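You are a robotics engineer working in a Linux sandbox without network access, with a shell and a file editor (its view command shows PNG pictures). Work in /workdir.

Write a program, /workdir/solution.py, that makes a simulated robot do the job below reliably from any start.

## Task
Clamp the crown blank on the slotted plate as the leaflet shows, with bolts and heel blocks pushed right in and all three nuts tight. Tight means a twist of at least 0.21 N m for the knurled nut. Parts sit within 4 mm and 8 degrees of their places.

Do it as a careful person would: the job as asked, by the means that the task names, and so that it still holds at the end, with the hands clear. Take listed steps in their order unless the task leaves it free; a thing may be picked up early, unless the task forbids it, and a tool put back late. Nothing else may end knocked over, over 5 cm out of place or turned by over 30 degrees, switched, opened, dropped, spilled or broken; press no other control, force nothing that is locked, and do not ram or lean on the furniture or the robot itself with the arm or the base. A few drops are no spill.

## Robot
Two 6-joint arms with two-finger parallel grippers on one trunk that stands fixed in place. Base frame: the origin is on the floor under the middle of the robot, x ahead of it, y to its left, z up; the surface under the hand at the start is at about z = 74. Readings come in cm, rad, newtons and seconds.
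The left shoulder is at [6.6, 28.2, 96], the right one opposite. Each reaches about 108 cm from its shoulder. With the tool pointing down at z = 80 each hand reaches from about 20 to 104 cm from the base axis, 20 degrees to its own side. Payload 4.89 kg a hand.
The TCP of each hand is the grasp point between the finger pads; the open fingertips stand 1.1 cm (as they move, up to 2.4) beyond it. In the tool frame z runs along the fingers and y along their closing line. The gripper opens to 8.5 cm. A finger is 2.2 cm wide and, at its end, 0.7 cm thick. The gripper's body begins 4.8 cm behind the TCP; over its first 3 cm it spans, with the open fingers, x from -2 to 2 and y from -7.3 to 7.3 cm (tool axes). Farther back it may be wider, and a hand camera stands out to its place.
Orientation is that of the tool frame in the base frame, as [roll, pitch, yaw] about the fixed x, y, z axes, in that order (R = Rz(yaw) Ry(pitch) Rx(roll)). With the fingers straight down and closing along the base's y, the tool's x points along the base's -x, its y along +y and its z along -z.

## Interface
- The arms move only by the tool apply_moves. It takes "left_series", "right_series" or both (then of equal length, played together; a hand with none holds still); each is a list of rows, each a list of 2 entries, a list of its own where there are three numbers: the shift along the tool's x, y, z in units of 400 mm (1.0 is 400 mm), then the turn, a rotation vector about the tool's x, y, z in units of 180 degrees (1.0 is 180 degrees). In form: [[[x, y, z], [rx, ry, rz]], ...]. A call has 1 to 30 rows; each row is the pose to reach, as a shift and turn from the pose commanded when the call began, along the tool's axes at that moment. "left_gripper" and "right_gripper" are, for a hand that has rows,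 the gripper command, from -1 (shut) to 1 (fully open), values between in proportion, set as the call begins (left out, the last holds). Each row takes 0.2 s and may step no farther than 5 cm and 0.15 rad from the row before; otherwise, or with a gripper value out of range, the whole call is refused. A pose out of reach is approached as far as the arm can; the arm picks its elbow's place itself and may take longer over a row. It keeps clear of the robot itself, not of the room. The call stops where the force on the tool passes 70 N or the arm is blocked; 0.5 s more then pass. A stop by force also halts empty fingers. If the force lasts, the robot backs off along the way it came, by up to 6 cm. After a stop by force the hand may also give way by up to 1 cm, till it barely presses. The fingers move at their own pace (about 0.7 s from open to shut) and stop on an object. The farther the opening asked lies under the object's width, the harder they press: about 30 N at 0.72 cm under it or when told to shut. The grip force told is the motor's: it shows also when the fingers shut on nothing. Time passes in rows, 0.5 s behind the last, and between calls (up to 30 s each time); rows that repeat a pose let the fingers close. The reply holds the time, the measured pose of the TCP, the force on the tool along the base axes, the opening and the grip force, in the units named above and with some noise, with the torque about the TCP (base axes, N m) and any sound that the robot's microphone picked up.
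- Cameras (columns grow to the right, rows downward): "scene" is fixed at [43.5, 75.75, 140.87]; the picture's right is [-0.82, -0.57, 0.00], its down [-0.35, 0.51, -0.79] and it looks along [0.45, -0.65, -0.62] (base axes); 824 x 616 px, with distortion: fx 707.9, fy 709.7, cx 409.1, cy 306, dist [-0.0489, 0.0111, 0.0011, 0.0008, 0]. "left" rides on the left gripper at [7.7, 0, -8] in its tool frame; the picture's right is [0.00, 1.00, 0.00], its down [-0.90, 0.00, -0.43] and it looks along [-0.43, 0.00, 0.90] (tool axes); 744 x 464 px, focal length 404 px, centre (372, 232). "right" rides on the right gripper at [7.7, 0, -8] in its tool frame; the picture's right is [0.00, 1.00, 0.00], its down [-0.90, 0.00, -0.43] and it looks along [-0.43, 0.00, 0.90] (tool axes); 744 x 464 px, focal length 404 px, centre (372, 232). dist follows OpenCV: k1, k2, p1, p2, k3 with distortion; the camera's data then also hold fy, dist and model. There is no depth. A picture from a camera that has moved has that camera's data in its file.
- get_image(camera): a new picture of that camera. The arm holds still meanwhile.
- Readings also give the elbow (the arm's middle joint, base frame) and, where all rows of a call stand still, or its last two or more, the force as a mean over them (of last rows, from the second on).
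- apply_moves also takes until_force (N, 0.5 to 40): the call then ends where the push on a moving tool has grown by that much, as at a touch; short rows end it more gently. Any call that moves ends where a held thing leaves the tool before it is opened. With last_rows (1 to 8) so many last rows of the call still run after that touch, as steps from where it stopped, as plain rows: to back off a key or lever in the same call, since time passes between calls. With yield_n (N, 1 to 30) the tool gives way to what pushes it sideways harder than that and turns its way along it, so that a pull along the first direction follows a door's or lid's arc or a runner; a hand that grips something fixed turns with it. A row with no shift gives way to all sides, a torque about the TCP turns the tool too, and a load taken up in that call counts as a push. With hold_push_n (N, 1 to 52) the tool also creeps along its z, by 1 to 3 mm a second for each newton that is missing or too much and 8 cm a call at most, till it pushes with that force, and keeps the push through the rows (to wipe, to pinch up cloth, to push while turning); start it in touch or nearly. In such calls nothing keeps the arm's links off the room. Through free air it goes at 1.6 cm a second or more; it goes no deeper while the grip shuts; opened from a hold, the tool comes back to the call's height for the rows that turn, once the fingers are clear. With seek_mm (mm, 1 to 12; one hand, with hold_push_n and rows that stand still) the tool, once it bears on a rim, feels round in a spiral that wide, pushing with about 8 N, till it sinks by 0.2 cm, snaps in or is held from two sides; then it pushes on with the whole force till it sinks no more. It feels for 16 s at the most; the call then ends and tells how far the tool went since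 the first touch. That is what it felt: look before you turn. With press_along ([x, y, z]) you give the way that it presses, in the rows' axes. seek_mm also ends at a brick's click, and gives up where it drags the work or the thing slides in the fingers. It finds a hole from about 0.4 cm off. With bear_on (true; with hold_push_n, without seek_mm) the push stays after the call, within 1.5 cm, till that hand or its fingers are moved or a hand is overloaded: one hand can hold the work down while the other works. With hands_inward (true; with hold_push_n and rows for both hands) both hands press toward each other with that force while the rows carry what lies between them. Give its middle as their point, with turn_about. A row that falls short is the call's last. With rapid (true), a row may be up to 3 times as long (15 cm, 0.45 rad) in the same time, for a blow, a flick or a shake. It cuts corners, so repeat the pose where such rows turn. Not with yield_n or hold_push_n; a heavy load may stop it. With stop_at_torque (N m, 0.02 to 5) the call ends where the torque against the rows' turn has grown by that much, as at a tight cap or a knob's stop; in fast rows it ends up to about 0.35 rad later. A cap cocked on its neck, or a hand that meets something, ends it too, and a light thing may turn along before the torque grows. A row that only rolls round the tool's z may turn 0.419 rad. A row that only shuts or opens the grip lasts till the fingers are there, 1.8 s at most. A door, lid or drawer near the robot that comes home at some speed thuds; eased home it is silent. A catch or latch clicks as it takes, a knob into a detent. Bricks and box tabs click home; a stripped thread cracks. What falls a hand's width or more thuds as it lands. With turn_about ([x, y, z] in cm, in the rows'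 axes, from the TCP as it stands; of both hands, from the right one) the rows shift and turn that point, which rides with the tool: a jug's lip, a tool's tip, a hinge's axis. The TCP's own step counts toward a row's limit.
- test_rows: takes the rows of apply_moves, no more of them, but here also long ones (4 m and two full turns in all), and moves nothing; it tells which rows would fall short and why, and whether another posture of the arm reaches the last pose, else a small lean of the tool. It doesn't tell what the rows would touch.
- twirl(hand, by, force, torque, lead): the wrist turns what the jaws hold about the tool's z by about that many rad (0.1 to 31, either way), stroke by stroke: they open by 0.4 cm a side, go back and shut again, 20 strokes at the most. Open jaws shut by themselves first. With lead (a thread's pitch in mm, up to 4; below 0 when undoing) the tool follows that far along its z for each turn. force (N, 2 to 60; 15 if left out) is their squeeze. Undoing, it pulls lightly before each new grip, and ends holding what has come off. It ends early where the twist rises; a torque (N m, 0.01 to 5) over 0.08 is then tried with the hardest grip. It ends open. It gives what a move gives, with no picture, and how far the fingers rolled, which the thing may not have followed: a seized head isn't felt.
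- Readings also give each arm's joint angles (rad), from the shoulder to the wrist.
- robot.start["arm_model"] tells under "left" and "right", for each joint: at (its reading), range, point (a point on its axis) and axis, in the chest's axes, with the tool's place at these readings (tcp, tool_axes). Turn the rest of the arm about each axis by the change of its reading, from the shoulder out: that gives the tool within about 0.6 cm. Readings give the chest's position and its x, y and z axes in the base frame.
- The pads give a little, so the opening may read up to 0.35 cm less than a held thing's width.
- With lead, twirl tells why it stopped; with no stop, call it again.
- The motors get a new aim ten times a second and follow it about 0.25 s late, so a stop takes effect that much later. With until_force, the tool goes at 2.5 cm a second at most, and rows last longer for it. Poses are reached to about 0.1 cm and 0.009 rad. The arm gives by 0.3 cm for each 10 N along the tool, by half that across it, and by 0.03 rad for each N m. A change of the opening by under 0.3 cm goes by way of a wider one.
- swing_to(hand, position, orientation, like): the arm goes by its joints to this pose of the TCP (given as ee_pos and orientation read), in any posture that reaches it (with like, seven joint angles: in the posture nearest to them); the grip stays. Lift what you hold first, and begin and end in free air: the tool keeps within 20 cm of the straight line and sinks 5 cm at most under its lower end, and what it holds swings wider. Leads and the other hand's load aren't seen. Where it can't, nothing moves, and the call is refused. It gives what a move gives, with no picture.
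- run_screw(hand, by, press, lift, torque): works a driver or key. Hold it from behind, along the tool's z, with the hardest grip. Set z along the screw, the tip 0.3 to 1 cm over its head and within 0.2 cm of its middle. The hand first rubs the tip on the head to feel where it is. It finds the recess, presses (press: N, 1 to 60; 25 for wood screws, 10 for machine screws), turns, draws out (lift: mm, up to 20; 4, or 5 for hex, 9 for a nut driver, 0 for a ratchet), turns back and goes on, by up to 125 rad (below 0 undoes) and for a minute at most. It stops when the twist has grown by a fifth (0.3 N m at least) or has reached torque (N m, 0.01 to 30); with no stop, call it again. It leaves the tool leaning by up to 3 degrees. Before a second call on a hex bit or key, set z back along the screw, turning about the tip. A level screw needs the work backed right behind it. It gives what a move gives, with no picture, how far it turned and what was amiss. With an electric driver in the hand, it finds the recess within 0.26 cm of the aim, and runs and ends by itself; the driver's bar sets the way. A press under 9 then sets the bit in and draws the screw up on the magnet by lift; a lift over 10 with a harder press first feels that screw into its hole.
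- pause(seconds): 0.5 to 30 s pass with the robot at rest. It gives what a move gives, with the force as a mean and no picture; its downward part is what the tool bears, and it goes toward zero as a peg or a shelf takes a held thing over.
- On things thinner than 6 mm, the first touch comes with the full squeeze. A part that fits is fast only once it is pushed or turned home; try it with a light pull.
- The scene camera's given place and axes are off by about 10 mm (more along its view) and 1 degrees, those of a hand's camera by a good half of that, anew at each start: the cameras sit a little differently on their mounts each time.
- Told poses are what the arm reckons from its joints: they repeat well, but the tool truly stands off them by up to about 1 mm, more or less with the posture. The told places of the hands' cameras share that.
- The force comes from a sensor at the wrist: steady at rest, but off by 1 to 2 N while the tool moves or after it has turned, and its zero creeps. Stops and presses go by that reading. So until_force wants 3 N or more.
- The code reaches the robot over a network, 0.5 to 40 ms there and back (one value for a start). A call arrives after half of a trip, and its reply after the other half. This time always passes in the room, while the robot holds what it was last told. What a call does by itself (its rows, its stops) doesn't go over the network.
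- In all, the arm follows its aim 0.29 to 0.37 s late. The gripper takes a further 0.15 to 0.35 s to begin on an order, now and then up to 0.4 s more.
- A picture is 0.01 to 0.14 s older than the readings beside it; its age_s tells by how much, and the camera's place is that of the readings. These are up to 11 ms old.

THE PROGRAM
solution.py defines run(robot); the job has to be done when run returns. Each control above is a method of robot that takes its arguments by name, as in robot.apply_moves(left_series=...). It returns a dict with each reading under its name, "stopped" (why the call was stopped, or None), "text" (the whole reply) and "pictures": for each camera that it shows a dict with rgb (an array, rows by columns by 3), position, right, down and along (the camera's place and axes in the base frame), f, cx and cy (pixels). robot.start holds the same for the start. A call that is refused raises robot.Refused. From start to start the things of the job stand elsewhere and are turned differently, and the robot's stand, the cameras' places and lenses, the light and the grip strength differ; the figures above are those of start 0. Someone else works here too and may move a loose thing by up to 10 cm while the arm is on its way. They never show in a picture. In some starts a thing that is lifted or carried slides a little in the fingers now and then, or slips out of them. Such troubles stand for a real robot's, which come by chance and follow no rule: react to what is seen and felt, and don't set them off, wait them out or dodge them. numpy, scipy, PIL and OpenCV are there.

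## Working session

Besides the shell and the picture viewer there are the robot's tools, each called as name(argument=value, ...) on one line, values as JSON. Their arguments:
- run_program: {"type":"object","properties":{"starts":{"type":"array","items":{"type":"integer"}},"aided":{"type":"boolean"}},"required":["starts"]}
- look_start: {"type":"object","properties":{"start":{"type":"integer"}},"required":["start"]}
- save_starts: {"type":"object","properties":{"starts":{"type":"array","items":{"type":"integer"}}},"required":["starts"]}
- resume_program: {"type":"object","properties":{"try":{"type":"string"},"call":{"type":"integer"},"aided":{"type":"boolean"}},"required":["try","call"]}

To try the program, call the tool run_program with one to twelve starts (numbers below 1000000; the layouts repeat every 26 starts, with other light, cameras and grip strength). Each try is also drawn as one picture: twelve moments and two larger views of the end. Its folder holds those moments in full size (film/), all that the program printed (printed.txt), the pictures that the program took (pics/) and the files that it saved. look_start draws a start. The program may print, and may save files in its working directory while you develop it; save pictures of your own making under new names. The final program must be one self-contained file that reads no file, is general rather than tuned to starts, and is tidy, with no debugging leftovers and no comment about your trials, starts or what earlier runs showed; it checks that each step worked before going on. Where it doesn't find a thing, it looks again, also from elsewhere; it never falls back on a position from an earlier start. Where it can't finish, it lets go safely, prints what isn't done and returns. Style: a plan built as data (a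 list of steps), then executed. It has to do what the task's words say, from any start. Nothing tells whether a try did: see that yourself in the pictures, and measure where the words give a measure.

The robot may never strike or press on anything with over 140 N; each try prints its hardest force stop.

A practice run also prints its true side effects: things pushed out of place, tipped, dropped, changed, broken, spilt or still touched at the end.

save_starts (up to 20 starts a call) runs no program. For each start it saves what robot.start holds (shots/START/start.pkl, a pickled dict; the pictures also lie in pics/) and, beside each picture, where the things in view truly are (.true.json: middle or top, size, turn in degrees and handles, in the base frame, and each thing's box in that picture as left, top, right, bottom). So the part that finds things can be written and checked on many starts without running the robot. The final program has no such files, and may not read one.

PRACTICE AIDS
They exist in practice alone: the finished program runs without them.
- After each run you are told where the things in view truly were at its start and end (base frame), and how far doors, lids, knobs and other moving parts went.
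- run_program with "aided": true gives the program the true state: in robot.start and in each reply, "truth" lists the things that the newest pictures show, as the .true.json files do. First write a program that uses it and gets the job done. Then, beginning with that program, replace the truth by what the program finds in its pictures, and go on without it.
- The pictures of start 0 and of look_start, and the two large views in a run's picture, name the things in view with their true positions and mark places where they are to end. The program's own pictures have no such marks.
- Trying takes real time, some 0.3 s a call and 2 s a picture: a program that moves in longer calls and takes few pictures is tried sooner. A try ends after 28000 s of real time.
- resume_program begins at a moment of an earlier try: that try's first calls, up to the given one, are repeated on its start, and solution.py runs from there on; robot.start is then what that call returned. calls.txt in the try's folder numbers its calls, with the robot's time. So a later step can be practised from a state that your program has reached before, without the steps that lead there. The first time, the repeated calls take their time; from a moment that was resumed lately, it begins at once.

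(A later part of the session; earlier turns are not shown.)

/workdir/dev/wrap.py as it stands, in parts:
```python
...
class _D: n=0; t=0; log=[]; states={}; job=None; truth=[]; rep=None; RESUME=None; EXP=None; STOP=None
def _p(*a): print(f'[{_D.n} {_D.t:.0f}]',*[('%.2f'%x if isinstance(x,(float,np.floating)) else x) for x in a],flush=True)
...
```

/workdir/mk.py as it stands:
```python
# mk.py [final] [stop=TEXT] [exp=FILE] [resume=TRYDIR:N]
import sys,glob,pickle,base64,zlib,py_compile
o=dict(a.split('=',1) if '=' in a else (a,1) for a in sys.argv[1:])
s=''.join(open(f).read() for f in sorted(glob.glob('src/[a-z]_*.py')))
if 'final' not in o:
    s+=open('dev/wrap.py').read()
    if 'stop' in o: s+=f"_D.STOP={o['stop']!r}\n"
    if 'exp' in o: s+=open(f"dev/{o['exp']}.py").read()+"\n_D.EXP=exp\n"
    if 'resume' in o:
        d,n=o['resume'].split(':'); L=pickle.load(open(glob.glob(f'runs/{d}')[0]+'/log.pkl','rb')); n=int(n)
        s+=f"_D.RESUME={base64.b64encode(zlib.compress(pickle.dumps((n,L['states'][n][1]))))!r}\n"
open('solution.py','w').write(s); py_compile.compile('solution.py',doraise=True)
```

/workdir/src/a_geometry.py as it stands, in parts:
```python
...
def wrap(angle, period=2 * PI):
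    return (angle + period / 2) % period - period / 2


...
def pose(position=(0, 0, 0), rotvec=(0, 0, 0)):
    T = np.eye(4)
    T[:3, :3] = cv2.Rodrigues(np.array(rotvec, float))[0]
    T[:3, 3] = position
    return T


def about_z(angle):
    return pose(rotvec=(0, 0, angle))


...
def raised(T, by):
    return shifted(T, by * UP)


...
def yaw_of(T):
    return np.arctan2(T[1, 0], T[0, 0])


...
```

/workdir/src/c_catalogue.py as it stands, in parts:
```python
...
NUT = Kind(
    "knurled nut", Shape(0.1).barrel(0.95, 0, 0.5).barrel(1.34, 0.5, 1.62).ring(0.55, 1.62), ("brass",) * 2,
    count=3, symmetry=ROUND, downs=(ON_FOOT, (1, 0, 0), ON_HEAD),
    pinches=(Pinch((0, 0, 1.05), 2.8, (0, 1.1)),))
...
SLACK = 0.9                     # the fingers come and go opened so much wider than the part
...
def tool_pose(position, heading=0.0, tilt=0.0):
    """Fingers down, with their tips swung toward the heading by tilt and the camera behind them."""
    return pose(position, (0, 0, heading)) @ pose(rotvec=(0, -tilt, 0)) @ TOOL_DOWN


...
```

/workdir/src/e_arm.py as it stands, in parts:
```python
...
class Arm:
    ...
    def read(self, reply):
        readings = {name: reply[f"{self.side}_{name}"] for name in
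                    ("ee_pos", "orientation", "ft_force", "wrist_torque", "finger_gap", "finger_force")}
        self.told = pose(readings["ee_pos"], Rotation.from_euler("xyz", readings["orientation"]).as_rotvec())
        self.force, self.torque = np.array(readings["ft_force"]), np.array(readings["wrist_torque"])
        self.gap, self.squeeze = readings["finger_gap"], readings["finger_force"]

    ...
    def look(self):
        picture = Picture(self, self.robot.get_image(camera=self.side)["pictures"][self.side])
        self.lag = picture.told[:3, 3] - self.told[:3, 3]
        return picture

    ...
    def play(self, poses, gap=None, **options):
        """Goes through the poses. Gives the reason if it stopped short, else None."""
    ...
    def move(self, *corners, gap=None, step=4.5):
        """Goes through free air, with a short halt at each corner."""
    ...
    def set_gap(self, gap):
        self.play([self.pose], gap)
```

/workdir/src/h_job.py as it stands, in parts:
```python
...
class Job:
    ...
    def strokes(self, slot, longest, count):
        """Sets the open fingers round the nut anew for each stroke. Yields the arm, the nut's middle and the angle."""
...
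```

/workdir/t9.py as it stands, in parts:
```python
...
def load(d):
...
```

```bash
cd /workdir && cat src/a_geometry.py src/c_catalogue.py src/g_planning.py
```

```text
"""Clamps the crown blank on the slotted plate, in the order that the leaflet shows.

The hand cameras are calibrated on the plate and find the parts by colour and outline.
PLAN, at the end of the file, lists the steps; each is repeated till its check passes.
"""

from dataclasses import dataclass, replace
from functools import cached_property, lru_cache
from itertools import product

import cv2
import numpy as np
from scipy.spatial import ConvexHull
from scipy.spatial.transform import Rotation

# ------------------------------------------------------------------ geometry
# Lengths are in cm, angles in rad, poses are 4 x 4 matrices.

PI = np.pi
rad = np.radians
UP = np.array([0.0, 0.0, 1.0])


def norm(v):
    return np.sqrt(np.einsum("...i,...i", v, v))


def unit(v):
    v = np.asarray(v, float)
    return v / np.maximum(norm(v), 1e-9)[..., None]


def wrap(angle, period=2 * PI):
    return (angle + period / 2) % period - period / 2


def ramp(value, zero, one):
    return np.clip((value - zero) / (one - zero), 0, 1)


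def pose(position=(0, 0, 0), rotvec=(0, 0, 0)):
    T = np.eye(4)
    T[:3, :3] = cv2.Rodrigues(np.array(rotvec, float))[0]
    T[:3, 3] = position
    return T


def about_z(angle):
    return pose(rotvec=(0, 0, angle))


def inverse(T):
    inv = np.eye(4)
    inv[:3, :3] = T[:3, :3].T
    inv[:3, 3] = -T[:3, :3].T @ T[:3, 3]
    return inv


def apply(T, points):
    return np.asarray(points, float) @ T[:3, :3].T + T[:3, 3]


def shifted(T, by):
    T = T.copy()
    T[..., :3, 3] += by
    return T


def raised(T, by):
    return shifted(T, by * UP)


def turned(T, rotvec, centre):
    """T turned about a point; both are given in the frame that T is given in."""
    return pose(centre, rotvec) @ shifted(T, -np.asarray(centre))


def rotvec_of(T):
    return Rotation.from_matrix(T[:3, :3]).as_rotvec()


def yaw_of(T):
    return np.arctan2(T[1, 0], T[0, 0])


def lean_of(T):
    return np.arccos(np.clip(T[2, 2], -1, 1))


def apart(A, B):
    """Distance and angle between two poses."""
    return norm(A[:3, 3] - B[:3, 3]), norm(rotvec_of(inverse(A) @ B))


def between(A, B, share):
    T = A @ pose(rotvec=share * rotvec_of(inverse(A) @ B))
    T[:3, 3] = A[:3, 3] + share * (B[:3, 3] - A[:3, 3])
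    return T


def circle(radius, count, at=(0, 0)):
    angle = 2 * PI * np.arange(count) / count
    return np.c_[np.cos(angle), np.sin(angle)] * radius + at


def oblong(length, width, bevel=0.0):
    """Corners of a rectangle, anticlockwise, cut off by a bevel."""
    x, y = length / 2, width / 2
    half = [(x, y - bevel), (x - bevel, y), (bevel - x, y), (-x, y - bevel)] if bevel else [(x, y), (-x, y)]
    return np.r_[half, np.negative(half)]


def at_height(outline, *heights):
    return np.vstack([np.c_[outline, np.full(len(outline), z)] for z in heights])


# ------------------------------------------------------ the things of the job
# A thing's frame has its origin under it, where it stands, and z up.

ROUND = 24                      # a round thing is tried in so many turns
RIM, PLATE_TOP = 1.2, 3.0       # heights of the green base and of the plate
NUT_HOME = 7.3                  # height of a nut that is run down
SLOTS = 2 * PI / 3 * np.arange(3)
ON_FOOT, ON_HEAD = (0, 0, -1), (0, 0, 1)


@dataclass(frozen=True)
class Pinch:
    """A pair of faces or flanks by which a part can be held."""
    point: tuple
    width: float
    face: tuple                 # length and height of what a pad can touch
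    turns: tuple = (0,)         # of the closing line about z, from the part's y, in degrees
    cost: float = 0.0


@dataclass(eq=False)
class Kind:
    name: str
    shape: Shape
    colours: tuple = ()         # one for each solid; the last is looked for
    count: int = 1
    symmetry: int = 1
    downs: tuple = (ON_FOOT,)   # what may point down when it lies on a flat
    pinches: tuple = ()

    @cached_property
    def turns(self):
        return np.array([about_z(2 * PI * k / self.symmetry) for k in range(self.symmetry)])

    @cached_property
    def sag(self):
        """How far it can slide down in the fingers without leaving them."""
        return self.shape.hull[:, 2].max() - self.pinches[0].point[2] + 0.9

    def resting(self, down):
        """Its pose on a flat, with its middle over the origin."""
        axis = np.cross(down, -UP) if any(down[:2]) else (0, 1, 0)
        T = pose(rotvec=unit(axis) * np.arccos(-unit(down)[2]))
        return shifted(T, -np.r_[apply(T, self.shape.middle)[:2], apply(T, self.shape.hull)[:, 2].min()])

    @cached_property
    def rests(self):
        return [about_z(2 * PI * k / ROUND) @ self.resting(down) for down in self.downs
                for k in range(ROUND if any(down[:2]) else ROUND // self.symmetry)]


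def plate_shape():
    shape = Shape(0.15).barrel(1.15, PLATE_TOP, 5.4, 0.24).ring(12.3, RIM)
    shape.solid(at_height(circle(12.3, 48), 0, RIM)).solid(at_height(circle(9.5, 48), RIM, PLATE_TOP - 0.04))
    for angle in SLOTS:
        slot = about_z(angle)
        for z, notch in ((PLATE_TOP - 0.04, 0.076), (RIM, 0.132)):
            shape.ring(9.5, z, arc=(angle + notch, angle + SLOTS[1] - notch))
        side = np.array([(9.47, 0.72), (9.08, 0.52), (4.42, 0.52)])
        lips = apply(slot, at_height(np.r_[side, side[::-1] * (1, -1)], PLATE_TOP))
        for a, b in zip(lips, lips[1:]):
            shape.line(a, b)
        shape.ring(0.58, PLATE_TOP, -3.1 * slot[:2, 0])
        shape.solid(at_height(circle(0.7, 8, -11 * slot[:2, 0]), RIM, RIM + 0.6))
    return shape


CUPS = [(-2.3, y) for y in (-5.2, 0, 5.2)]
PEGS = [(1.92, y) for y in (-5.2, 0, 5.2)]


def rack_shape():
    shape = Shape(0.3).prism(oblong(7.75, 15.1), 0, 0.95)
    for cup, peg in zip(CUPS, PEGS):
        shape.barrel(0.9, 0.95, 2.3, at=cup).ring(0.53, 2.3, cup)
        shape.solid(at_height(circle(0.8, 12, peg), 0.95, 1.8))
    return shape


def tee_foot(length, neck, height):
    return Shape().prism(oblong(length, 1.81, 0.15), 0, 0.73).prism(oblong(neck, 1.0, 0.13), 0.73, height)


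PLATE = Kind("slotted plate", plate_shape(), symmetry=3)
LEAFLET = Kind("leaflet", Shape().solid([(x, y, z) for x, z in ((0, 0), (0, 0.7), (15, 26.7), (21, 0))
                                         for y in (-21.2, 21.2)]))
RACK = Kind("rack", rack_shape(), ("pale",) * 7)
BUTTON = Kind(
    "rest button", Shape(0.1).solid(at_height(circle(0.38, 8), 0, 1)).barrel(0.5, 0.1, 1.2).barrel(0.8, 1.19, 2.19, 0.08),
    ("brass",) * 3, count=3, symmetry=ROUND, downs=(ON_FOOT, (1, 0, -0.27), (1, 0, 0), ON_HEAD),
    pinches=(Pinch((0, 0, 1.7), 1.58, (0, 1.0)),))
BLANK = Kind(
    "crown blank", Shape().barrel(4.18, 0, 1.53).barrel(2.59, 1.53, 3.72).ring(1.21, 3.73), ("pale",) * 2,
    symmetry=ROUND, downs=(ON_FOOT, (1, 0, 0), ON_HEAD),
    pinches=(Pinch((0, 0, 2.7), 5.2, (0, 2.2)),))
BOLT = Kind(
    "tee bolt", tee_foot(2.4, 2.1, 1.6).barrel(0.48, 1.6, 5.2).barrel(0.44, 5.2, 7.9), ("dark",) * 4,
    count=3, symmetry=2, downs=(ON_FOOT, (0, 1, 0.066), (1, 0, 0.108)),
    pinches=tuple(Pinch((0, 0, z), 0.96, (0, 2.0), tuple(range(0, 180, 15)), cost)
                  for z, cost in ((3.0, 0), (4.0, 0.8))))
HEEL = Kind(
    "heel block", tee_foot(2.2, 1.9, 1.8).prism(oblong(2.16, 2.36), 1.8, 4.3), ("dark", "dark", "blue"),
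    count=3, symmetry=2, downs=(ON_FOOT, (1, 0, 0), (0, 1, 0), ON_HEAD),
    pinches=(Pinch((0, 0, 3.1), 2.4, (1.6, 2.0)), Pinch((0, 0, 3.1), 2.2, (1.6, 2.0), (90,))))
STRAP = Kind(
    "strap clamp",
    Shape().prism([(3.3, 1.2), (-1.3, 1.2), (-2.5, 0.6), (-2.5, -0.6), (-1.3, -1.2), (3.3, -1.2)], 0, 1.4)
    .ring(0.6, 1.39), ("dark",),
    count=3, downs=(ON_FOOT, (0, 1, 0), (0, -1, 0)),
    pinches=(Pinch((0.5, 0, 0.7), 2.4, (1.6, 1.4), (0, 180)), Pinch((2.2, 0, 0.7), 2.4, (1.6, 1.4), (0, 180), 1),
             Pinch((0.4, 0, 0.7), 5.8, (1.2, 1.4), (90, 270), 2)))
WASHER = Kind(
    "washer", Shape(0.1).barrel(1.18, 0, 0.41).ring(0.59, 0.41), ("pale",),
    count=3, symmetry=ROUND, pinches=(Pinch((0, 0, 0.2), 2.4, (0, 0.4)),))
NUT = Kind(
    "knurled nut", Shape(0.1).barrel(0.95, 0, 0.5).barrel(1.34, 0.5, 1.62).ring(0.55, 1.62), ("brass",) * 2,
    count=3, symmetry=ROUND, downs=(ON_FOOT, (1, 0, 0), ON_HEAD),
    pinches=(Pinch((0, 0, 1.05), 2.8, (0, 1.1)),))
MOVABLE = (RACK, BLANK, HEEL, STRAP, BOLT, NUT, BUTTON, WASHER)


@dataclass(frozen=True)
class Seat:
    """Where a part belongs, along a slot's line, and how it gets there."""
    radius: float
    height: float
    entry: float = 0.0          # so far above the seat it meets its hole or pin
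    drop: float = 0.0           # so far above the seat it is let go
    run: float = 0.0            # so far it is slid along the slot
    turn: float = 0.0           # so far it is screwed on before it is let go

    def pose(self, plate, slot):
        return plate @ about_z(SLOTS[slot]) @ pose((self.radius, 0, self.height))

    def way(self, plate, slot):
        """The part's poses from the end of its way down till it is let go."""
        shares = (0, 0.5, 1) if self.run or self.turn else (1,)
        return np.array([self.pose(plate, slot) @ pose(((1 - share) * self.run, 0, self.drop), -share * self.turn * UP)
                         for share in shares])


SEATS = {
    BUTTON: Seat(-3.1, 1.8, entry=1.2, drop=0.35),
    BLANK: Seat(0, 3.98, entry=1.45),
    BOLT: Seat(5.62, RIM, run=5.35),
    HEEL: Seat(7.92, RIM, run=3.0),
    STRAP: Seat(5.62, 5.5, entry=3.6),
    WASHER: Seat(5.62, 6.9, entry=2.2, drop=0.7),
    NUT: Seat(5.62, 8.05, entry=1.05, turn=1.5),
}


@dataclass(eq=False)
class Thing:
    kind: Kind
    pose: np.ndarray
    fixed: bool = False         # it belongs to the room or is already in its place
    score: float = 1.0          # how well the pictures bear it out

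    @property
    def middle(self):
        return apply(self.pose, self.kind.shape.middle)

    @property
    def hull(self):
        return apply(self.pose, self.kind.shape.hull)

    def distance(self, points):
        return self.kind.shape.distance(apply(inverse(self.pose), points))


# ------------------------------------------------------------------- the hand

WIDE_OPEN = 8.5
SLACK = 0.9                     # the fingers come and go opened so much wider than the part
TOOL_DOWN = pose(rotvec=(0, PI, 0))
CAMERA_MOUNT = pose((7.7, 0, -8.1), (0, -0.445, 0)) @ about_z(PI / 2)


def tool_pose(position, heading=0.0, tilt=0.0):
    """Fingers down, with their tips swung toward the heading by tilt and the camera behind them."""
    return pose(position, (0, 0, heading)) @ pose(rotvec=(0, -tilt, 0)) @ TOOL_DOWN


def fingertip(gap):
    """How far the tips stand beyond the TCP; they swing on links."""
    return np.sqrt(5.65 ** 2 - (gap / 2 - 0.72) ** 2) - 3.37


def finger_shape(gap):
    """The fingers as their camera sees them, with the edges of the pads."""
    shape, inner, outer, tip = Shape(0.08), gap / 2, gap / 2 + 0.69, fingertip(gap)
    for side in (1, -1):
        for a, b in (((1.03, inner + 0.1, -0.14), (1.03, outer - 0.1, -0.14)), ((0.8, inner, 0), (-0.8, inner, 0)),
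                     ((-1.08, inner, -0.3), (-1.08, inner, -3.4)), ((1.08, outer, -0.3), (1.08, outer, -3.4))):
            shape.line(*(np.array([a, b]) * (1, side, 1) + tip * UP))
        for half, profile in ((1.12, ((0, 0), (0.75, 0), (0.75, 3.8), (0, 3.8))),
                              (0.9, ((0.7, 0.4), (1.4, 0.6), (2.0, 3.8), (0.7, 3.8))),
                              (2.0, ((0.1, 3.7), (1.4, 3.7), (1.6, 7), (-inner * 0.6, 7))),
                              (1.2, ((0, 3.4), (2.0, 3.4), (3.5, 4.5), (6.4, 8), (0, 8)))):
            shape.solid([(x, side * (inner + y), tip - back) for x in (-half, half) for y, back in profile])
    return shape


@lru_cache(maxsize=None)
def hand_balls(gap):
    """Balls (x, y, z, radius) in the tool frame that stand for the hand, from this gap to SLACK wider."""
    finger = [(x, y, 0, 0) for x in np.linspace(-1.08, 1.08, 5) for y in (0, 0.72)]
    finger += [(x, y, back, 0) for x in (-1.1, 1.1) for y in (0, 0.72) for back in (0.7, 1.4, 2.1, 3)]
    finger += [(x, 1.45, back, 0) for x in (-0.8, 0, 0.8) for back in (0.7, 1.6, 2.5)]
    finger += [(-1.2, 0.9, 4.5, 0.9), (1.2, 0.9, 4.5, 0.9), (0, 1.3, 3.3, 0.9), (0, 2.2, 4.8, 1.3)]
    balls = [(x, gap / 2 + y + SLACK / 2 * (y > 0), fingertip(gap) - back, r) for x, y, back, r in finger]
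    balls += [(0, 5.5, -6.5, 2.0), (0, 2, -7.5, 2.4), (8.8, 0.8, -10.2, 3.0)]
    balls += [(x, -y, z, r) for x, y, z, r in balls]
    balls += [(5.5, 0, -12.2, 2.0), (-4.7, 0, -11.5, 3.2)]
    return np.array(balls + [(0, 0, -11, 4.8), (0, 0, -15, 5.0), (0, 0, -19, 5.0), (0, 0, -24.2, 6.5)])


# ------------------------------------------------- choosing hands and grips

TILTS = rad([sign * tilt for sign in (1, -1) for tilt in (*range(0, 50, 7), *range(56, 180, 11))][1:])
BITES = list(product((0, 0.3, -0.3, 0.6, -0.6), (0, 0.1, 0.35, 0.6, 0.9)))  # pinch point from the pad's middle line and tip
EASY = 4.5                      # a move of less cost is made without seeking a way by the table


@dataclass
class Grip:
    tool: np.ndarray            # the TCP's pose in the part's frame
    width: float
    cost: float


@dataclass
class Move:
    """A part taken from one pose along a way of poses, with one grip."""
    cost: float = np.inf
    part: Thing = None
    arm: Arm = None
    grip: Grip = None
    start: np.ndarray = None
    way: np.ndarray = None
    final: bool = False         # the way ends at the part's seat
    captive: bool = False       # the part is already in its slot and can't be lifted


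def cheapest(moves):
    return min(moves, key=lambda move: move.cost, default=Move())


@lru_cache(maxsize=None)
def grips_of(kind):
    """All the ways of holding a part; those that cover little of its faces cost more."""
    grips = []
    for pinch, tilt, (aside, depth) in product(kind.pinches, TILTS, BITES):
        tips = tool_pose((0, 0, 0), 0, tilt) @ pose((aside, 0, depth))
        face = [(x * pinch.face[0], 0, z * pinch.face[1]) for x, z in product(np.linspace(-0.45, 0.45, 7), repeat=2)]
        x, _, z = apply(inverse(tips), face).T
        cover = ramp(np.minimum(1.1 - abs(x), -z), 0, 0.5).mean()
        if cover > (0.7 if kind is BOLT else 0.2):
            cost = pinch.cost + 3 * (1 - cover) ** 2 + 0.3 * abs(aside)
            grips += [Grip(pose(pinch.point, rad(turn) * UP) @ tips @ pose(-fingertip(pinch.width) * UP), pinch.width,
                           cost + 0.3 * abs(np.sin(rad(turn)))) for turn in pinch.turns]
    return grips


def as_balls(points, radius=0.0):
    return np.concatenate([points, np.broadcast_to(radius, points.shape[:-1])[..., None]], -1)


def carried(poses, points):
    """The points, given in a frame, for each of these poses of that frame."""
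    return points @ np.swapaxes(poses[..., :3, :3], -1, -2) + poses[..., None, :3, 3]


def arm_balls(arm, poses, gap):
    hand = hand_balls(round(gap, 1))
    return np.concatenate([as_balls(carried(poses, hand[:, :3]), hand[:, 3]), as_balls(arm.posture(poses)[2], 6.5)], -2)


def hover_height(part):
    """From so far above the grip, the fingers clear the part and the camera sees it."""
    return max(4.0, part.hull[:, 2].max() - apply(part.pose, part.kind.pinches[0].point)[2] + 2.8)


class Planner:
    def __init__(self, world, arms):
        self.world, self.arms = world, arms
        self.active = None

    def crowding(self, arm, poses, grip, things):
        """For each row of TCP poses, how tight it is for the hand; inf if it would touch something."""
        balls = arm_balls(arm, poses, grip.width).reshape(len(poses), -1, 4)
        room, beside = (self.world.clearance(balls + (0, 0, lift, 0), things, 0.7) for lift in (0, 0.6))
        return np.where(room > 0.08, 0.5 * ramp(room, 0.25, 0.08) + 3 * ramp(beside, 0.65, 0.05) ** 2, np.inf)

    def direct(self, part, ways, things, entry=0.0):
        """The cheapest move of the part along one of the ways (rows of poses), clear of the things."""
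        kind, best = part.kind, Move()
        loose = [thing for thing in things if not thing.fixed]
        swept = as_balls(carried(raised(ways, 0.3), kind.shape.points[::8])).reshape(len(ways), -1, 4)
        ends = (part.pose @ kind.turns)[:, None], ways[self.world.clearance(swept, loose) > 0.15]
        grips = grips_of(kind)
        for poses in ends:
            downward = poses[:, 0, 2, :3] @ np.reshape([grip.tool[:3, 2] for grip in grips], (-1, 3)).T < -0.55
            grips = [grip for grip, usable in zip(grips, downward.any(0)) if usable]
        for arm in self.arms if grips else ():
            tools = [poses @ np.array([grip.tool for grip in grips])[:, None, None] for poses in ends]
            strains = [(np.maximum(arm.strain(poses), arm.strain(raised(poses, lift))) + 4 * abs(poses[..., 2, 1])).max(2)
                       for poses, lift in zip(tools, (hover_height(part), entry + kind.sag + 1))]
            costs = np.array([grip.cost for grip in grips]) + 0.3 * (arm is not self.active)
            bounds = costs + strains[0].min(1) + strains[1].min(1)
            for g in np.argsort(bounds):
                if bounds[g] >= best.cost - 0.03:
                    break
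                cost, chosen = costs[g], []
                for poses, tool, strain in zip(ends, tools, strains):
                    able = cost + strain[g] < best.cost
                    total = np.where(able, strain[g], np.inf)
                    if able.any():
                        total[able] += self.crowding(arm, tool[g][able], grips[g], things)
                    cost += total.min()
                    chosen.append(poses[total.argmin()])
                if cost < best.cost:
                    best = Move(cost, part, arm, grips[g], chosen[0][0], chosen[1])
        return best

    def free_spots(self, part, price, count):
        """A few points of the table with room for the part; price tells what each costs besides."""
        spots = self.world.spots
        room = np.min([thing.distance(spots + 0.7 * UP) for thing in self.world.besides(part)], 0)
        room -= norm((part.hull - part.middle)[:, :2]).max()
        costs = np.where(room > 1.2, price(spots) + ramp(room, 5, 1.2), np.inf)
        for _ in range(count):
            if np.isfinite(costs).any():
                spot = spots[costs.argmin()]
                costs[norm(spots - spot) < 8] = np.inf
                yield spot

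    def shared_spots(self, part, goal, count):
        """Free spots on the part's way to the goal; those that both hands reach come first."""
        def price(spots):
            reach = np.max([norm((spots - arm.base)[:, :2]) for arm in self.arms], 0)
            return 0.02 * (norm(spots - part.middle) + norm(spots - goal)) + 2 * ramp(reach, 88, 100)
        return self.free_spots(part, price, count)

    def by_the_table(self, part, ways, entry):
        """The first of two moves, between which the part stands on the table."""
        kind, things, best = part.kind, self.world.besides(part), Move()
        for spot in self.shared_spots(part, ways[0, 0, :3, 3], 5):
            for rest in kind.rests[:ROUND // kind.symmetry:3]:
                stand = Thing(kind, shifted(rest, spot))
                onward = self.direct(stand, ways, things, entry)
                if onward.cost < best.cost:
                    first = self.direct(part, (stand.pose @ kind.turns)[:, None], things)
                    first.cost += onward.cost + 1.5
                    best = cheapest([best, first])
            if best.cost < 2 * EASY:
                break
        return best

    def onto_table(self, part, spots, rests):
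        def turns(rest):
            return part.kind.turns[::12 if part.kind.symmetry == ROUND and lean_of(rest) > 0.1 else 1]
        ways = np.array([shifted(rest, spot) @ turn for spot in spots for rest in rests for turn in turns(rest)])
        return self.direct(part, ways[:, None], self.world.besides(part)) if len(ways) else Move()

    def turn_over(self, part, goal):
        """A move that leaves the part nearer to upright."""
        rests = [rest for rest in part.kind.rests if lean_of(rest) < lean_of(part.pose) - 0.8]
        return self.onto_table(part, self.shared_spots(part, goal, 2), rests)

    def make_room(self, part, ways, entry):
        """A move that takes another part out of this one's way."""
        fixtures = self.world.fixtures()
        move = self.direct(part, ways, fixtures, entry)
        if move.part is None:
            move = self.direct(part, raised(part.pose @ part.kind.turns, 0.1)[:, None], fixtures)
        needed = [as_balls(carried(ways[0], part.kind.shape.points[::8])).reshape(-1, 4)]
        if move.part:
            needed.append(arm_balls(move.arm, np.r_[[move.start], move.way] @ move.grip.tool, move.grip.width).reshape(-1, 4))
        needed = np.vstack(needed)
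        needed = needed[needed[:, 2] - needed[:, 3] < self.world.table + 9]
        for other in self.world.besides(part, *fixtures):
            if (other.distance(needed[:, :3]) - needed[:, 3]).min() < 0.3:
                def price(spots, other=other):
                    room = (norm(spots[:, None, :2] - needed[:, :2]) - needed[:, 3]).min(1)
                    return np.where(room > other.kind.shape.radius + 3, 0.05 * norm(spots - other.middle), np.inf)
                lying = other.kind.resting(-other.pose[2, :3])
                rests = [about_z(turn) @ lying for turn in np.arange(0, 2 * PI, PI / 6)]
                yield self.onto_table(other, self.free_spots(other, price, 2), rests)

    def along_its_slot(self, part):
        """The move that pushes the part home, if it is caught in a slot."""
        seat, plate = SEATS[part.kind], self.world.plate.pose
        for slot in range(3 if seat.run else 0):
            along, *off = apply(inverse(seat.pose(plate, slot)), part.pose[:3, 3])
            if -0.5 < along < seat.run - 0.3 and norm(off) < 0.6 and lean_of(part.pose) < 0.3:
                ways = replace(seat, run=max(along, 0.1)).way(plate, slot) @ part.kind.turns[:, None]
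                way = min(ways, key=lambda way: apart(way[0], part.pose)[1])
                move = self.direct(replace(part, pose=way[0]), ways, self.world.besides(part))
                if move.part:
                    return replace(move, part=part, start=part.pose @ inverse(way[0]) @ move.way[0], final=True, captive=True)
        return None

    def next_move(self, kind, slot):
        """The move that brings one of the loose parts of this kind to its seat, or nearer to that."""
        seat, parts = SEATS[kind], self.world.loose(kind)
        for move in filter(None, map(self.along_its_slot, parts)):
            return move
        ways = seat.way(self.world.plate.pose, slot) @ kind.turns[:, None]
        best = cheapest(self.direct(part, ways, self.world.besides(part), seat.entry) for part in parts)
        best.final = True
        if best.cost > EASY:
            best = cheapest([best] + [self.by_the_table(part, ways, seat.entry) for part in parts])
        if best.part is None:
            best = cheapest(self.turn_over(part, ways[0, 0, :3, 3]) for part in parts)
        if best.part is None:
            best = cheapest(move for part in parts for move in self.make_room(part, ways, seat.entry))
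        if best.part is None:
            raise Setback(f"no hand can get at a {kind.name}")
        return best


    def stroke(self, nut, longest):
        """The arm, its first pose and the angle of a stroke that turns the nut down."""
        best, grip = (-np.inf, None, None, 0), Grip(None, NUT.pinches[0].width, 0)
        tips = np.r_[nut.middle[:2], self.world.table + NUT_HOME + 0.5]
        for arm, tilt in product(self.arms, rad([0, 7, 12, 17, 22])):
            poses = np.array([tool_pose(tips, arm.heading_to(tips) + turn, tilt) @ pose(-fingertip(grip.width) * UP)
                              for turn in np.arange(2.4, -2.41, -0.1)])
            costs = arm.strain(poses) + arm.strain(raised(poses, 4))
            able = np.isfinite(costs + self.crowding(arm, poses, grip, self.world.besides(nut)))
            for first, end in np.flatnonzero(np.diff(np.r_[0, able, 0])).reshape(-1, 2):
                room = 0.1 * (end - 1 - first)
                angle = min(room, longest, 2.6 if tilt else room)
                merit = angle - 4 * tilt + 0.3 * (arm is self.active)
                if room > 0.5 and merit > best[0]:
                    best = merit, arm, poses[first + int(5 * (room - angle))], angle
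        if best[1] is None:
            raise Setback("no hand can turn the nut")
        return best[1:]
```

```bash
cd /workdir && python3 n.py '015_start2'; python3 n.py '015_start6'; cat s.py n.py; cat dev/n2.py
```

```text
015_start2
  l.12: -.05 -.03 -.05 -.04 .00 H.06 | n.12: -.05 -.05 -.03 -.01 .05 H.05 | r.12: .01 -.02 .00 .02 .09 H.02
  r.24: H.60 | n.24: H.68 | l.24: .12 H.54
  l.32: H.12 | n.32: .17 .08 .14 .08 .09 .13 .15 .11 .19 .18 .19 .15
  n.32: .11 .08 .05 .09 .06 .08 .02 .02 .04 .05 .05 .10
  n.32: .06 .08 .11 .10 .10 .12 .07 .17 .15 .16 .18 .20
  n.32: .20 .23 .20 .22 .17 .17 .18 .20 .13 .11 .16 .13 sq 21.80
015_start6
  l.12: .02 .02 .06 .02 H.58 H.26 | n.12: -.01 .06 .06 .06 H.81 | r.12: .04 .07 .05 .10 H.64
  r.24: .14 H.17 | n.24: .13 H.14 | l.24: H.29
  l.32: .22 .22 .18 .21 .16 .14 .08 .10 .08 .05 .11 .09
  l.32: .07 .11 .08 .10 .16 .17 .17 .16 .14 .20 .22 H.04 | n.32: H.46 | r.32: H.40 sq 29.10
# s.py PATTERN : notable lines of the dev logs
import sys,glob,re
for d in sorted(glob.glob('runs/'+sys.argv[1]),key=lambda d:(d[:8],int(d.split('start')[1].split('_')[0]))):
    L=open(d+'/out.txt').read().split('\n'); print('#',d[5:],L[-2][:60]); plan=''
    for l in L:
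        l=re.sub(r' +',' ',l).replace('[ ','[').replace(' ]',']').replace('. ',' '); l=re.sub(r'(?<![\d])0\.','.',l)
        l=re.sub(r'\w+ joints allow[^|]*\|+|\(the readings are from after the stop\)|; the commanded pose is now the measured one|\(\w+ hand\)|stops so far[^|]*|the \w+ tool went since the first touch|\'hold_push_n\', ','',l)
        w=l.split()
        if len(w)<3: continue
        if w[2]=='plan': plan=l; show=float(re.search(r'cost ([\d.]+)',l)[1])>6 or int(w[-1][:-1])>25
        elif w[2]=='==': show=False
        elif w[2]=='confirm': show=w[3]!='True' or float(w[4])<.45
        elif w[2]=='in_hand': show=float(w[3])>.2 or float(w[4])<.4
        elif w[2]=='feel': show=False
        elif w[2]=='stock': show='{} []' not in l
        elif w[2] in('end','stroke','twist'): show=False
        else: show=not l.startswith('The crown')
        if show:
            if plan and plan!=l: print(' ',re.sub(r' cost.*?\)','',plan)[:100])
            plan=''; print('  ',l[:230])
import sys,glob,re
for d in sorted(glob.glob('runs/'+sys.argv[1])):
    o=d[5:]; on=False
    for l in open(d+'/out.txt'):
        w=l.split()
        if '== tighten' in l: o+=('\n ' if not on or w[-3]!=lv else ' |')+' %s%s:'%(w[5][0],w[-3][1:]); on=True; lv=w[-3]
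        elif '==' in l: on=False
        elif on and w[2]=='stroke':
            g=lambda k:w[w.index(k)+1].replace('0.','.'); o+=' '+('H'+g('done') if 'hit' in w else g('tw')); sq=g('sq')
        elif on and w[2]=='twist': o+=' ='+w[4][1:]
    print(o,'sq',sq)
def one(j,arm,first,angle,centre,gap,step,thr=None):
    arm.move(first); b0=arm.torque[2]; arm.play([arm.pose]*(1 if gap==0 else 5),gap); sq=arm.squeeze; g=arm.gap; t0=arm.torque[2]
    p0=arm.pose; n=int(angle/step+.99)
    st=arm.play([p0@about_z(angle*k/n) for k in range(1,n+1)],**(dict(stop_at_torque=thr) if thr else {})); t1,f2=arm.torque[2],arm.force; done=-wrap(yaw_of(arm.pose)-yaw_of(p0)+PI-.5)+PI-.5
    arm.set_gap(2.8+SLACK)
    _p('stroke thr',thr,'sq',sq,'g',g,'turned',done,'t0',t0-b0,'twist',t1-arm.torque[2],'F',f2-arm.force,'bias',arm.torque[2]-b0,st and st[14:19] or '')
    arm.turn(-done,-UP,centre)
    return st,done
def start(j,slot):
    nut=j.seated[NUT,slot]; arm,first,angle=j.planner.stroke(nut); j.use(arm); j.travel(arm,raised(first,2.5),2.8+SLACK); _p('nut',slot,arm.side,angle,np.degrees(lean_of(first@TOOL_DOWN)))
    arm.move(first,step=1); return arm,first,angle,nut.middle
def exp(j,R):
    for slot in (1,0,2):
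        arm,first,angle,c=start(j,slot)
        for k in range(5): one(j,arm,first,angle,c,2.4,.4)
        arm.move(raised(first,2.5)); arm.look()
    _D.states[_D.n]=('snug',_state(j)); _p('snug'); order=(2,0,1)
    for thr in (.08,.15,.22,.3,.3,.3):
      for slot in order:
        arm,first,angle,c=start(j,slot)
        for k in range(16):
            if one(j,arm,first,1.,c,0,.1 if thr<.1 else .05,thr)[0]: break
        arm.move(raised(first,2.5))
      order=order[::-1]; arm.look(); _p([(t['name'][:2],t['tilt'],t['foot_top_z']) for t in _D.truth if t['name'][0]=='c' and t['name'][1]=='r' or t['name'][0]=='s'])
    arm,first,angle,c=start(j,0); _D.states[_D.n]=('tight',_state(j)); _p('tight')
    for thr in (.3,.4,.4,.5,.6,.8,1.,1.3): one(j,arm,first,1.,c,0,.05,thr)
```

resume_program(try="015_start2", call=598, aided=true)

```text
start 2: the program ran to its end; ended at 1125 s after 1 calls; force stops 0; side effects: none; picture: runs/016_start2/film.png
truly, at the start (base frame, cm): crown blank middle [77.5, -19.9, 75.9], turned -72.0 degrees; rest button middle [66.0, -8.1, 75.1], turned 5.0 degrees; tee bolt middle [82.2, 19.8, 77.9], turned -32.0 degrees; heel block middle [75.0, 10.3, 76.2], turned 16.0 degrees; strap clamp middle [68.3, 15.2, 74.7], turned -136.0 degrees; clamp washer middle [93.3, -20.1, 76.0], turned -85.0 degrees; rest button middle [99.8, -24.6, 75.1], turned -87.0 degrees; tee bolt middle [91.3, 27.7, 77.9], turned -35.0 degrees; heel block middle [80.8, 13.0, 76.2], turned -30.0 degrees; strap clamp middle [81.0, 27.0, 74.7], turned -6.0 degrees; clamp washer middle [93.8, -25.3, 76.0], turned -85.0 degrees; rest button middle [69.1, -12.3, 75.1], turned -165.0 degrees; tee bolt middle [78.8, 35.7, 77.9], turned -2.0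 degrees; heel block middle [72.7, 30.7, 76.2], turned -29.0 degrees; strap clamp middle [65.6, 33.2, 74.7], turned 30.0 degrees; clamp washer middle [94.2, -30.4, 76.0], turned -85.0 degrees
truly, at the end (base frame, cm): crown blank middle [83.0, -1.0, 79.8], turned -56.0 degrees; rest button middle [81.5, -3.7, 76.8], turned 34.0 degrees; tee bolt middle [85.8, 3.9, 79.2], turned 57.0 degrees; heel block middle [75.0, -1.0, 77.4], turned 179.0 degrees; strap clamp middle [86.0, -6.3, 80.2], turned -60.0 degrees; clamp washer middle [85.9, 3.9, 81.1], turned -63.0 degrees; rest button middle [86.1, -1.0, 76.8], turned -85.0 degrees; tee bolt middle [77.4, -1.0, 79.2], turned -2.0 degrees; heel block middle [87.0, -7.9, 77.4], turned -61.0 degrees; strap clamp middle [86.1, 4.2, 80.2], turned 58.0 degrees; clamp washer middle [77.3, -1.0, 81.1], turned -91.0 degrees; rest button middle [81.5, 1.7, 76.8], turned 136.0 degrees; tee bolt middle [85.8, -5.9, 79.2], turned -62.0 degrees; heel block middle [87.0, 5.9, 77.4], turned 59.0 degrees; strap clamp middle [76.9, -1.0, 80.2], turned 178.0 degrees; clamp washer middle [85.7, -5.9, 81.1], turned -44.0 degrees
```

```bash
cd /workdir && python3 -c "
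import pickle
L=pickle.load(open('runs/015_start2/log.pkl','rb'))
for e in L['log'][-16:]:
    print(e['n'],e['by'],len(e['truth']),[(t['centre'],t['yaw'],t.get('foot_top_z')) for t in e['truth'] if 'nut' in t['name']])
print(L['log'][-1]['truth'][0])
print([t['name'] for t in L['log'][-1]['truth']])
"; ls runs/016_start2; cat runs/016_start2/printed.txt | tail
```

```text
357 bring 16 []
364 leave 16 []
366 strokes 16 []
403 strokes 16 []
440 strokes 16 []
476 strokes 16 []
507 strokes 16 []
539 strokes 16 []
570 strokes 16 []
576 strokes 16 []
583 strokes 16 []
594 strokes 16 []
600 strokes 16 []
665 strokes 16 []
730 strokes 16 []
795 strokes 16 []
{'name': 'crown blank', 'centre': [83.0, -1.0, 79.8], 'size': [8.4, 8.4, 3.8], 'yaw': -55.0, 'tilt': 0, 'foot_top_z': [77.9, 81.7]}
['crown blank', 'rest button', 'tee bolt', 'heel block', 'strap clamp', 'clamp washer', 'rest button', 'tee bolt', 'heel block', 'strap clamp', 'clamp washer', 'rest button', 'tee bolt', 'heel block', 'strap clamp', 'clamp washer']
calls.txt
film
film.png
log.pkl
out.txt
printed.txt
solution.py
```

```bash
cd /workdir && cat > dev/n4.py <<'E'
def peek(j,arm,first):
    arm.move(raised(arm.pose,4)); c=j.seated[NUT,0].middle
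    arm.move(tool_pose((c[0]-8.5,c[1],first[2,3]+4))); arm.look()
    _p('PEEK',len(_D.truth),[(t['name'][:3],t['centre'],t['yaw']) for t in _D.truth if t['name'][0] in 'ks' and t['centre'][0]<79])
    arm.move(raised(first,4),first)
def one(j,arm,first,middle,angle,step,thr):
    b=arm.torque[2]; arm.set_gap(0); t0=arm.torque[2]; y=yaw_of(arm.pose); g=arm.gap; f0=arm.force
    st=arm.play([arm.pose@about_z(a) for a in np.arange(step,angle+1e-3,step)],stop_at_torque=thr); t1=arm.torque[2]; f1=arm.force; g1=arm.gap
    arm.set_gap(2.8+SLACK)
    _p('one',angle,step,thr,'HIT' if st else '-','done',-wrap(yaw_of(arm.pose)-y),'t0',t0-b,'t1',t1-b,'drift',arm.torque[2]-b,'F',f0-arm.force,f1-arm.force,g,g1)
    arm.move(first)
def exp(j,R):
    g=j.strokes(0,1.2,5); arm,middle,angle=next(g); first=arm.pose
    peek(j,arm,first)
    for thr in (.2,.24,.26,.28,.3,.32,.32,.32):
        one(j,arm,first,middle,.5,.05,thr); peek(j,arm,first)
    for thr in (.22,.24,.26,.28):
        one(j,arm,first,middle,.5,.05,thr)
    peek(j,arm,first)
    for thr in (.28,.32,.36):
        one(j,arm,first,middle,1.2,.2,thr); peek(j,arm,first)
    for tq in (.3,.4):
        rep=R.twirl(hand=arm.side,by=2.,force=60,torque=tq); arm.read(rep); _p(rep['stopped'],[x for x in rep['text'].split('\n') if not x.startswith(('left_','right_','chest'))],arm.gap,arm.torque)
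        arm.set_gap(2.8+SLACK); arm.move(first); peek(j,arm,first)
E
python3 mk.py stop="tighten" exp=n4 resume=015_start2:598
```

```text
(no output)
```

resume_program(try="015_start2", call=598, aided=true)

```text
start 2: the program ran to its end; ended at 1308 s after 129 calls; force stops 0; side effects: none; picture: runs/017_start2/film.png
truly, at the start (base frame, cm): crown blank middle [77.5, -19.9, 75.9], turned -72.0 degrees; rest button middle [66.0, -8.1, 75.1], turned 5.0 degrees; tee bolt middle [82.2, 19.8, 77.9], turned -32.0 degrees; heel block middle [75.0, 10.3, 76.2], turned 16.0 degrees; strap clamp middle [68.3, 15.2, 74.7], turned -136.0 degrees; clamp washer middle [93.3, -20.1, 76.0], turned -85.0 degrees; rest button middle [99.8, -24.6, 75.1], turned -87.0 degrees; tee bolt middle [91.3, 27.7, 77.9], turned -35.0 degrees; heel block middle [80.8, 13.0, 76.2], turned -30.0 degrees; strap clamp middle [81.0, 27.0, 74.7], turned -6.0 degrees; clamp washer middle [93.8, -25.3, 76.0], turned -85.0 degrees; rest button middle [69.1, -12.3, 75.1], turned -165.0 degrees; tee bolt middle [78.8, 35.7, 77.9], turned -2.0 degrees; heel block middle [72.7, 30.7, 76.2], turned -29.0 degrees; strap clamp middle [65.6, 33.2, 74.7], turned 30.0 degrees; clamp washer middle [94.2, -30.4, 76.0], turned -85.0 degrees
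truly, at the end (base frame, cm): crown blank middle [83.0, -1.0, 79.8], turned -56.0 degrees; rest button middle [81.5, -3.7, 76.8], turned 34.0 degrees; tee bolt middle [85.8, 3.9, 79.2], turned 58.0 degrees; heel block middle [75.0, -1.0, 77.4], turned 179.0 degrees; strap clamp middle [86.0, -6.3, 80.2], turned -60.0 degrees; clamp washer middle [85.9, 3.9, 81.1], turned -63.0 degrees; tee bolt middle [77.4, -1.0, 79.2], turned -3.0 degrees; heel block middle [87.0, -7.9, 77.4], turned -61.0 degrees; strap clamp middle [86.1, 4.2, 80.2], turned 58.0 degrees; clamp washer middle [77.3, -1.0, 81.1], turned -97.0 degrees; rest button middle [81.5, 1.7, 76.8], turned 136.0 degrees; tee bolt middle [85.8, -5.9, 79.2], turned -62.0 degrees; strap clamp middle [76.9, -1.0, 80.2], turned 175.0 degrees; clamp washer middle [85.7, -5.9, 81.1], turned -44.0 degrees; knurled nut middle [77.4, -1.0, 82.1], turned -73.0 degrees; knurled nut middle [85.8, -5.8, 82.1], turned 161.0 degrees
```

```bash
cd /workdir && cat runs/017_start2/out.txt | cut -c1-420
```

```text
[598 0] == tighten the near nut to 0.32 N m
[601 1126]   feel -0.02 e [ 0.02  0.03 -0.02] F [-0.2 -0.1  0.6] 
[604 1127] PEEK 16 [('str', [76.9, -1.0, 80.2], 178.0), ('knu', [77.4, -1.0, 82.1], -42.0)]
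[608 1133] one 0.50 0.05 0.20 HIT done 0.18 t0 0.01 t1 -0.19 drift -0.01 F [0.  0.3 0.5] [-0.8  0.6  0.1] 2.79 2.72
[612 1136] PEEK 16 [('str', [76.9, -1.0, 80.2], 178.0), ('knu', [77.4, -1.0, 82.1], -41.0)]
[616 1144] one 0.50 0.05 0.24 HIT done 0.38 t0 0.02 t1 -0.14 drift -0.01 F [-0.6  2.6  0.3] [-0.6  0.4 -0.1] 2.79 2.75
[620 1148] PEEK 16 [('str', [76.9, -1.0, 80.2], 177.0), ('knu', [77.4, -1.0, 82.1], -49.0)]
[624 1153] one 0.50 0.05 0.26 HIT done 0.02 t0 0.01 t1 -0.10 drift -0.01 F [ 0.4 -0.1  0.7] [0.4 0.3 0.8] 2.75 2.75
[628 1156] PEEK 16 [('str', [76.9, -1.0, 80.2], 177.0), ('knu', [77.4, -1.0, 82.1], -52.0)]
[632 1161] one 0.50 0.05 0.28 HIT done 0.07 t0 0.04 t1 -0.16 drift -0.01 F [1.1 2.5 0.5] [0.3 0.6 0.3] 2.75 2.75
[636 1164] PEEK 16 [('str', [76.9, -1.0, 80.2], 177.0), ('knu', [77.4, -1.0, 82.1], -56.0)]
[640 1171] one 0.50 0.05 0.30 - done 0.50 t0 0.03 t1 0.05 drift -0.06 F [0.3 0.2 0.4] [ 0.2 -0.5 -0.3] 2.75 2.75
[644 1174] PEEK 16 [('str', [76.9, -1.0, 80.2], 177.0), ('knu', [77.4, -1.0, 82.1], -62.0)]
[648 1182] one 0.50 0.05 0.32 - done 0.50 t0 0.05 t1 0.11 drift -0.03 F [0.3 0.9 1.5] [0.1 0.7 0.6] 2.79 2.75
[652 1185] PEEK 16 [('str', [76.9, -1.0, 80.2], 177.0), ('knu', [77.4, -1.0, 82.1], -64.0)]
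[656 1193] one 0.50 0.05 0.32 - done 0.50 t0 0.04 t1 0.08 drift -0.06 F [0.2 0.4 0.1] [-0.7  0.4 -0.1] 2.79 2.79
[660 1196] PEEK 16 [('str', [76.9, -1.0, 80.2], 177.0), ('knu', [77.4, -1.0, 82.1], -65.0)]
[664 1204] one 0.50 0.05 0.32 - done 0.50 t0 0.03 t1 0.09 drift -0.03 F [ 0.  -1.6  0.8] [-1.2 -3.   0. ] 2.79 2.79
[668 1207] PEEK 16 [('str', [76.9, -1.0, 80.2], 177.0), ('knu', [77.4, -1.0, 82.1], -66.0)]
[672 1214] one 0.50 0.05 0.22 HIT done 0.24 t0 0.03 t1 -0.20 drift -0.03 F [-0.4  0.8  0.5] [0.8 0.2 0.1] 2.79 2.72
[676 1219] one 0.50 0.05 0.24 HIT done 0.28 t0 0.03 t1 -0.17 drift -0.03 F [0.3 1.3 1.3] [0.2 0.1 0.7] 2.79 2.75
[680 1226] one 0.50 0.05 0.26 HIT done 0.27 t0 0.04 t1 -0.15 drift 0.01 F [-0.5  0.1  0.3] [-0.2  0.4  0.2] 2.79 2.75
[684 1234] one 0.50 0.05 0.28 - done 0.50 t0 0.01 t1 0.13 drift -0.05 F [0.9 1.2 0.1] [0.2 0.1 0. ] 2.79 2.79
[688 1238] PEEK 16 [('str', [76.9, -1.0, 80.2], 176.0), ('knu', [77.4, -1.0, 82.1], -68.0)]
[692 1245] one 1.20 0.20 0.28 - done 1.21 t0 0.05 t1 0.13 drift -0.08 F [0.9 0.9 0.8] [0.7 0.3 0. ] 2.79 2.79
[696 1249] PEEK 16 [('str', [76.9, -1.0, 80.2], 176.0), ('knu', [77.4, -1.0, 82.1], -69.0)]
[700 1255] one 1.20 0.20 0.32 - done 1.20 t0 0.03 t1 0.11 drift -0.09 F [0.  1.2 0.6] [ 1.9 -0.3 -0.6] 2.79 2.79
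[704 1260] PEEK 16 [('str', [76.9, -1.0, 80.2], 176.0), ('knu', [77.4, -1.0, 82.1], -70.0)]
[708 1266] one 1.20 0.20 0.36 - done 1.20 t0 0.02 t1 0.12 drift -0.08 F [-0.1  3.3  1.7] [ 0.3  0.3 -0.2] 2.75 2.79
[712 1270] PEEK 16 [('str', [76.9, -1.0, 80.2], 176.0), ('knu', [77.4, -1.0, 82.1], -70.0)]
[714 1282]   ! ['hand', 'by', 'force', 'torque'] fingers rolled: 2.007|strokes: 2
[714 1282] None ['time_s: 1282.1', 'fingers rolled: 2.007', 'strokes: 2'] 4.20 [ 0.44 -0.12 -0.11]
[719 1289] PEEK 16 [('str', [76.9, -1.0, 80.2], 175.0), ('knu', [77.4, -1.0, 82.1], -72.0)]
[721 1300]   ! ['hand', 'by', 'force', 'torque'] fingers rolled: 2.007|strokes: 2
[721 1300] None ['time_s: 1299.6', 'fingers rolled: 2.007', 'strokes: 2'] 4.20 [ 0.41 -0.11 -0.12]
[726 1306] PEEK 16 [('str', [76.9, -1.0, 80.2], 175.0), ('knu', [77.4, -1.0, 82.1], -73.0)]
[727 1308] end
```

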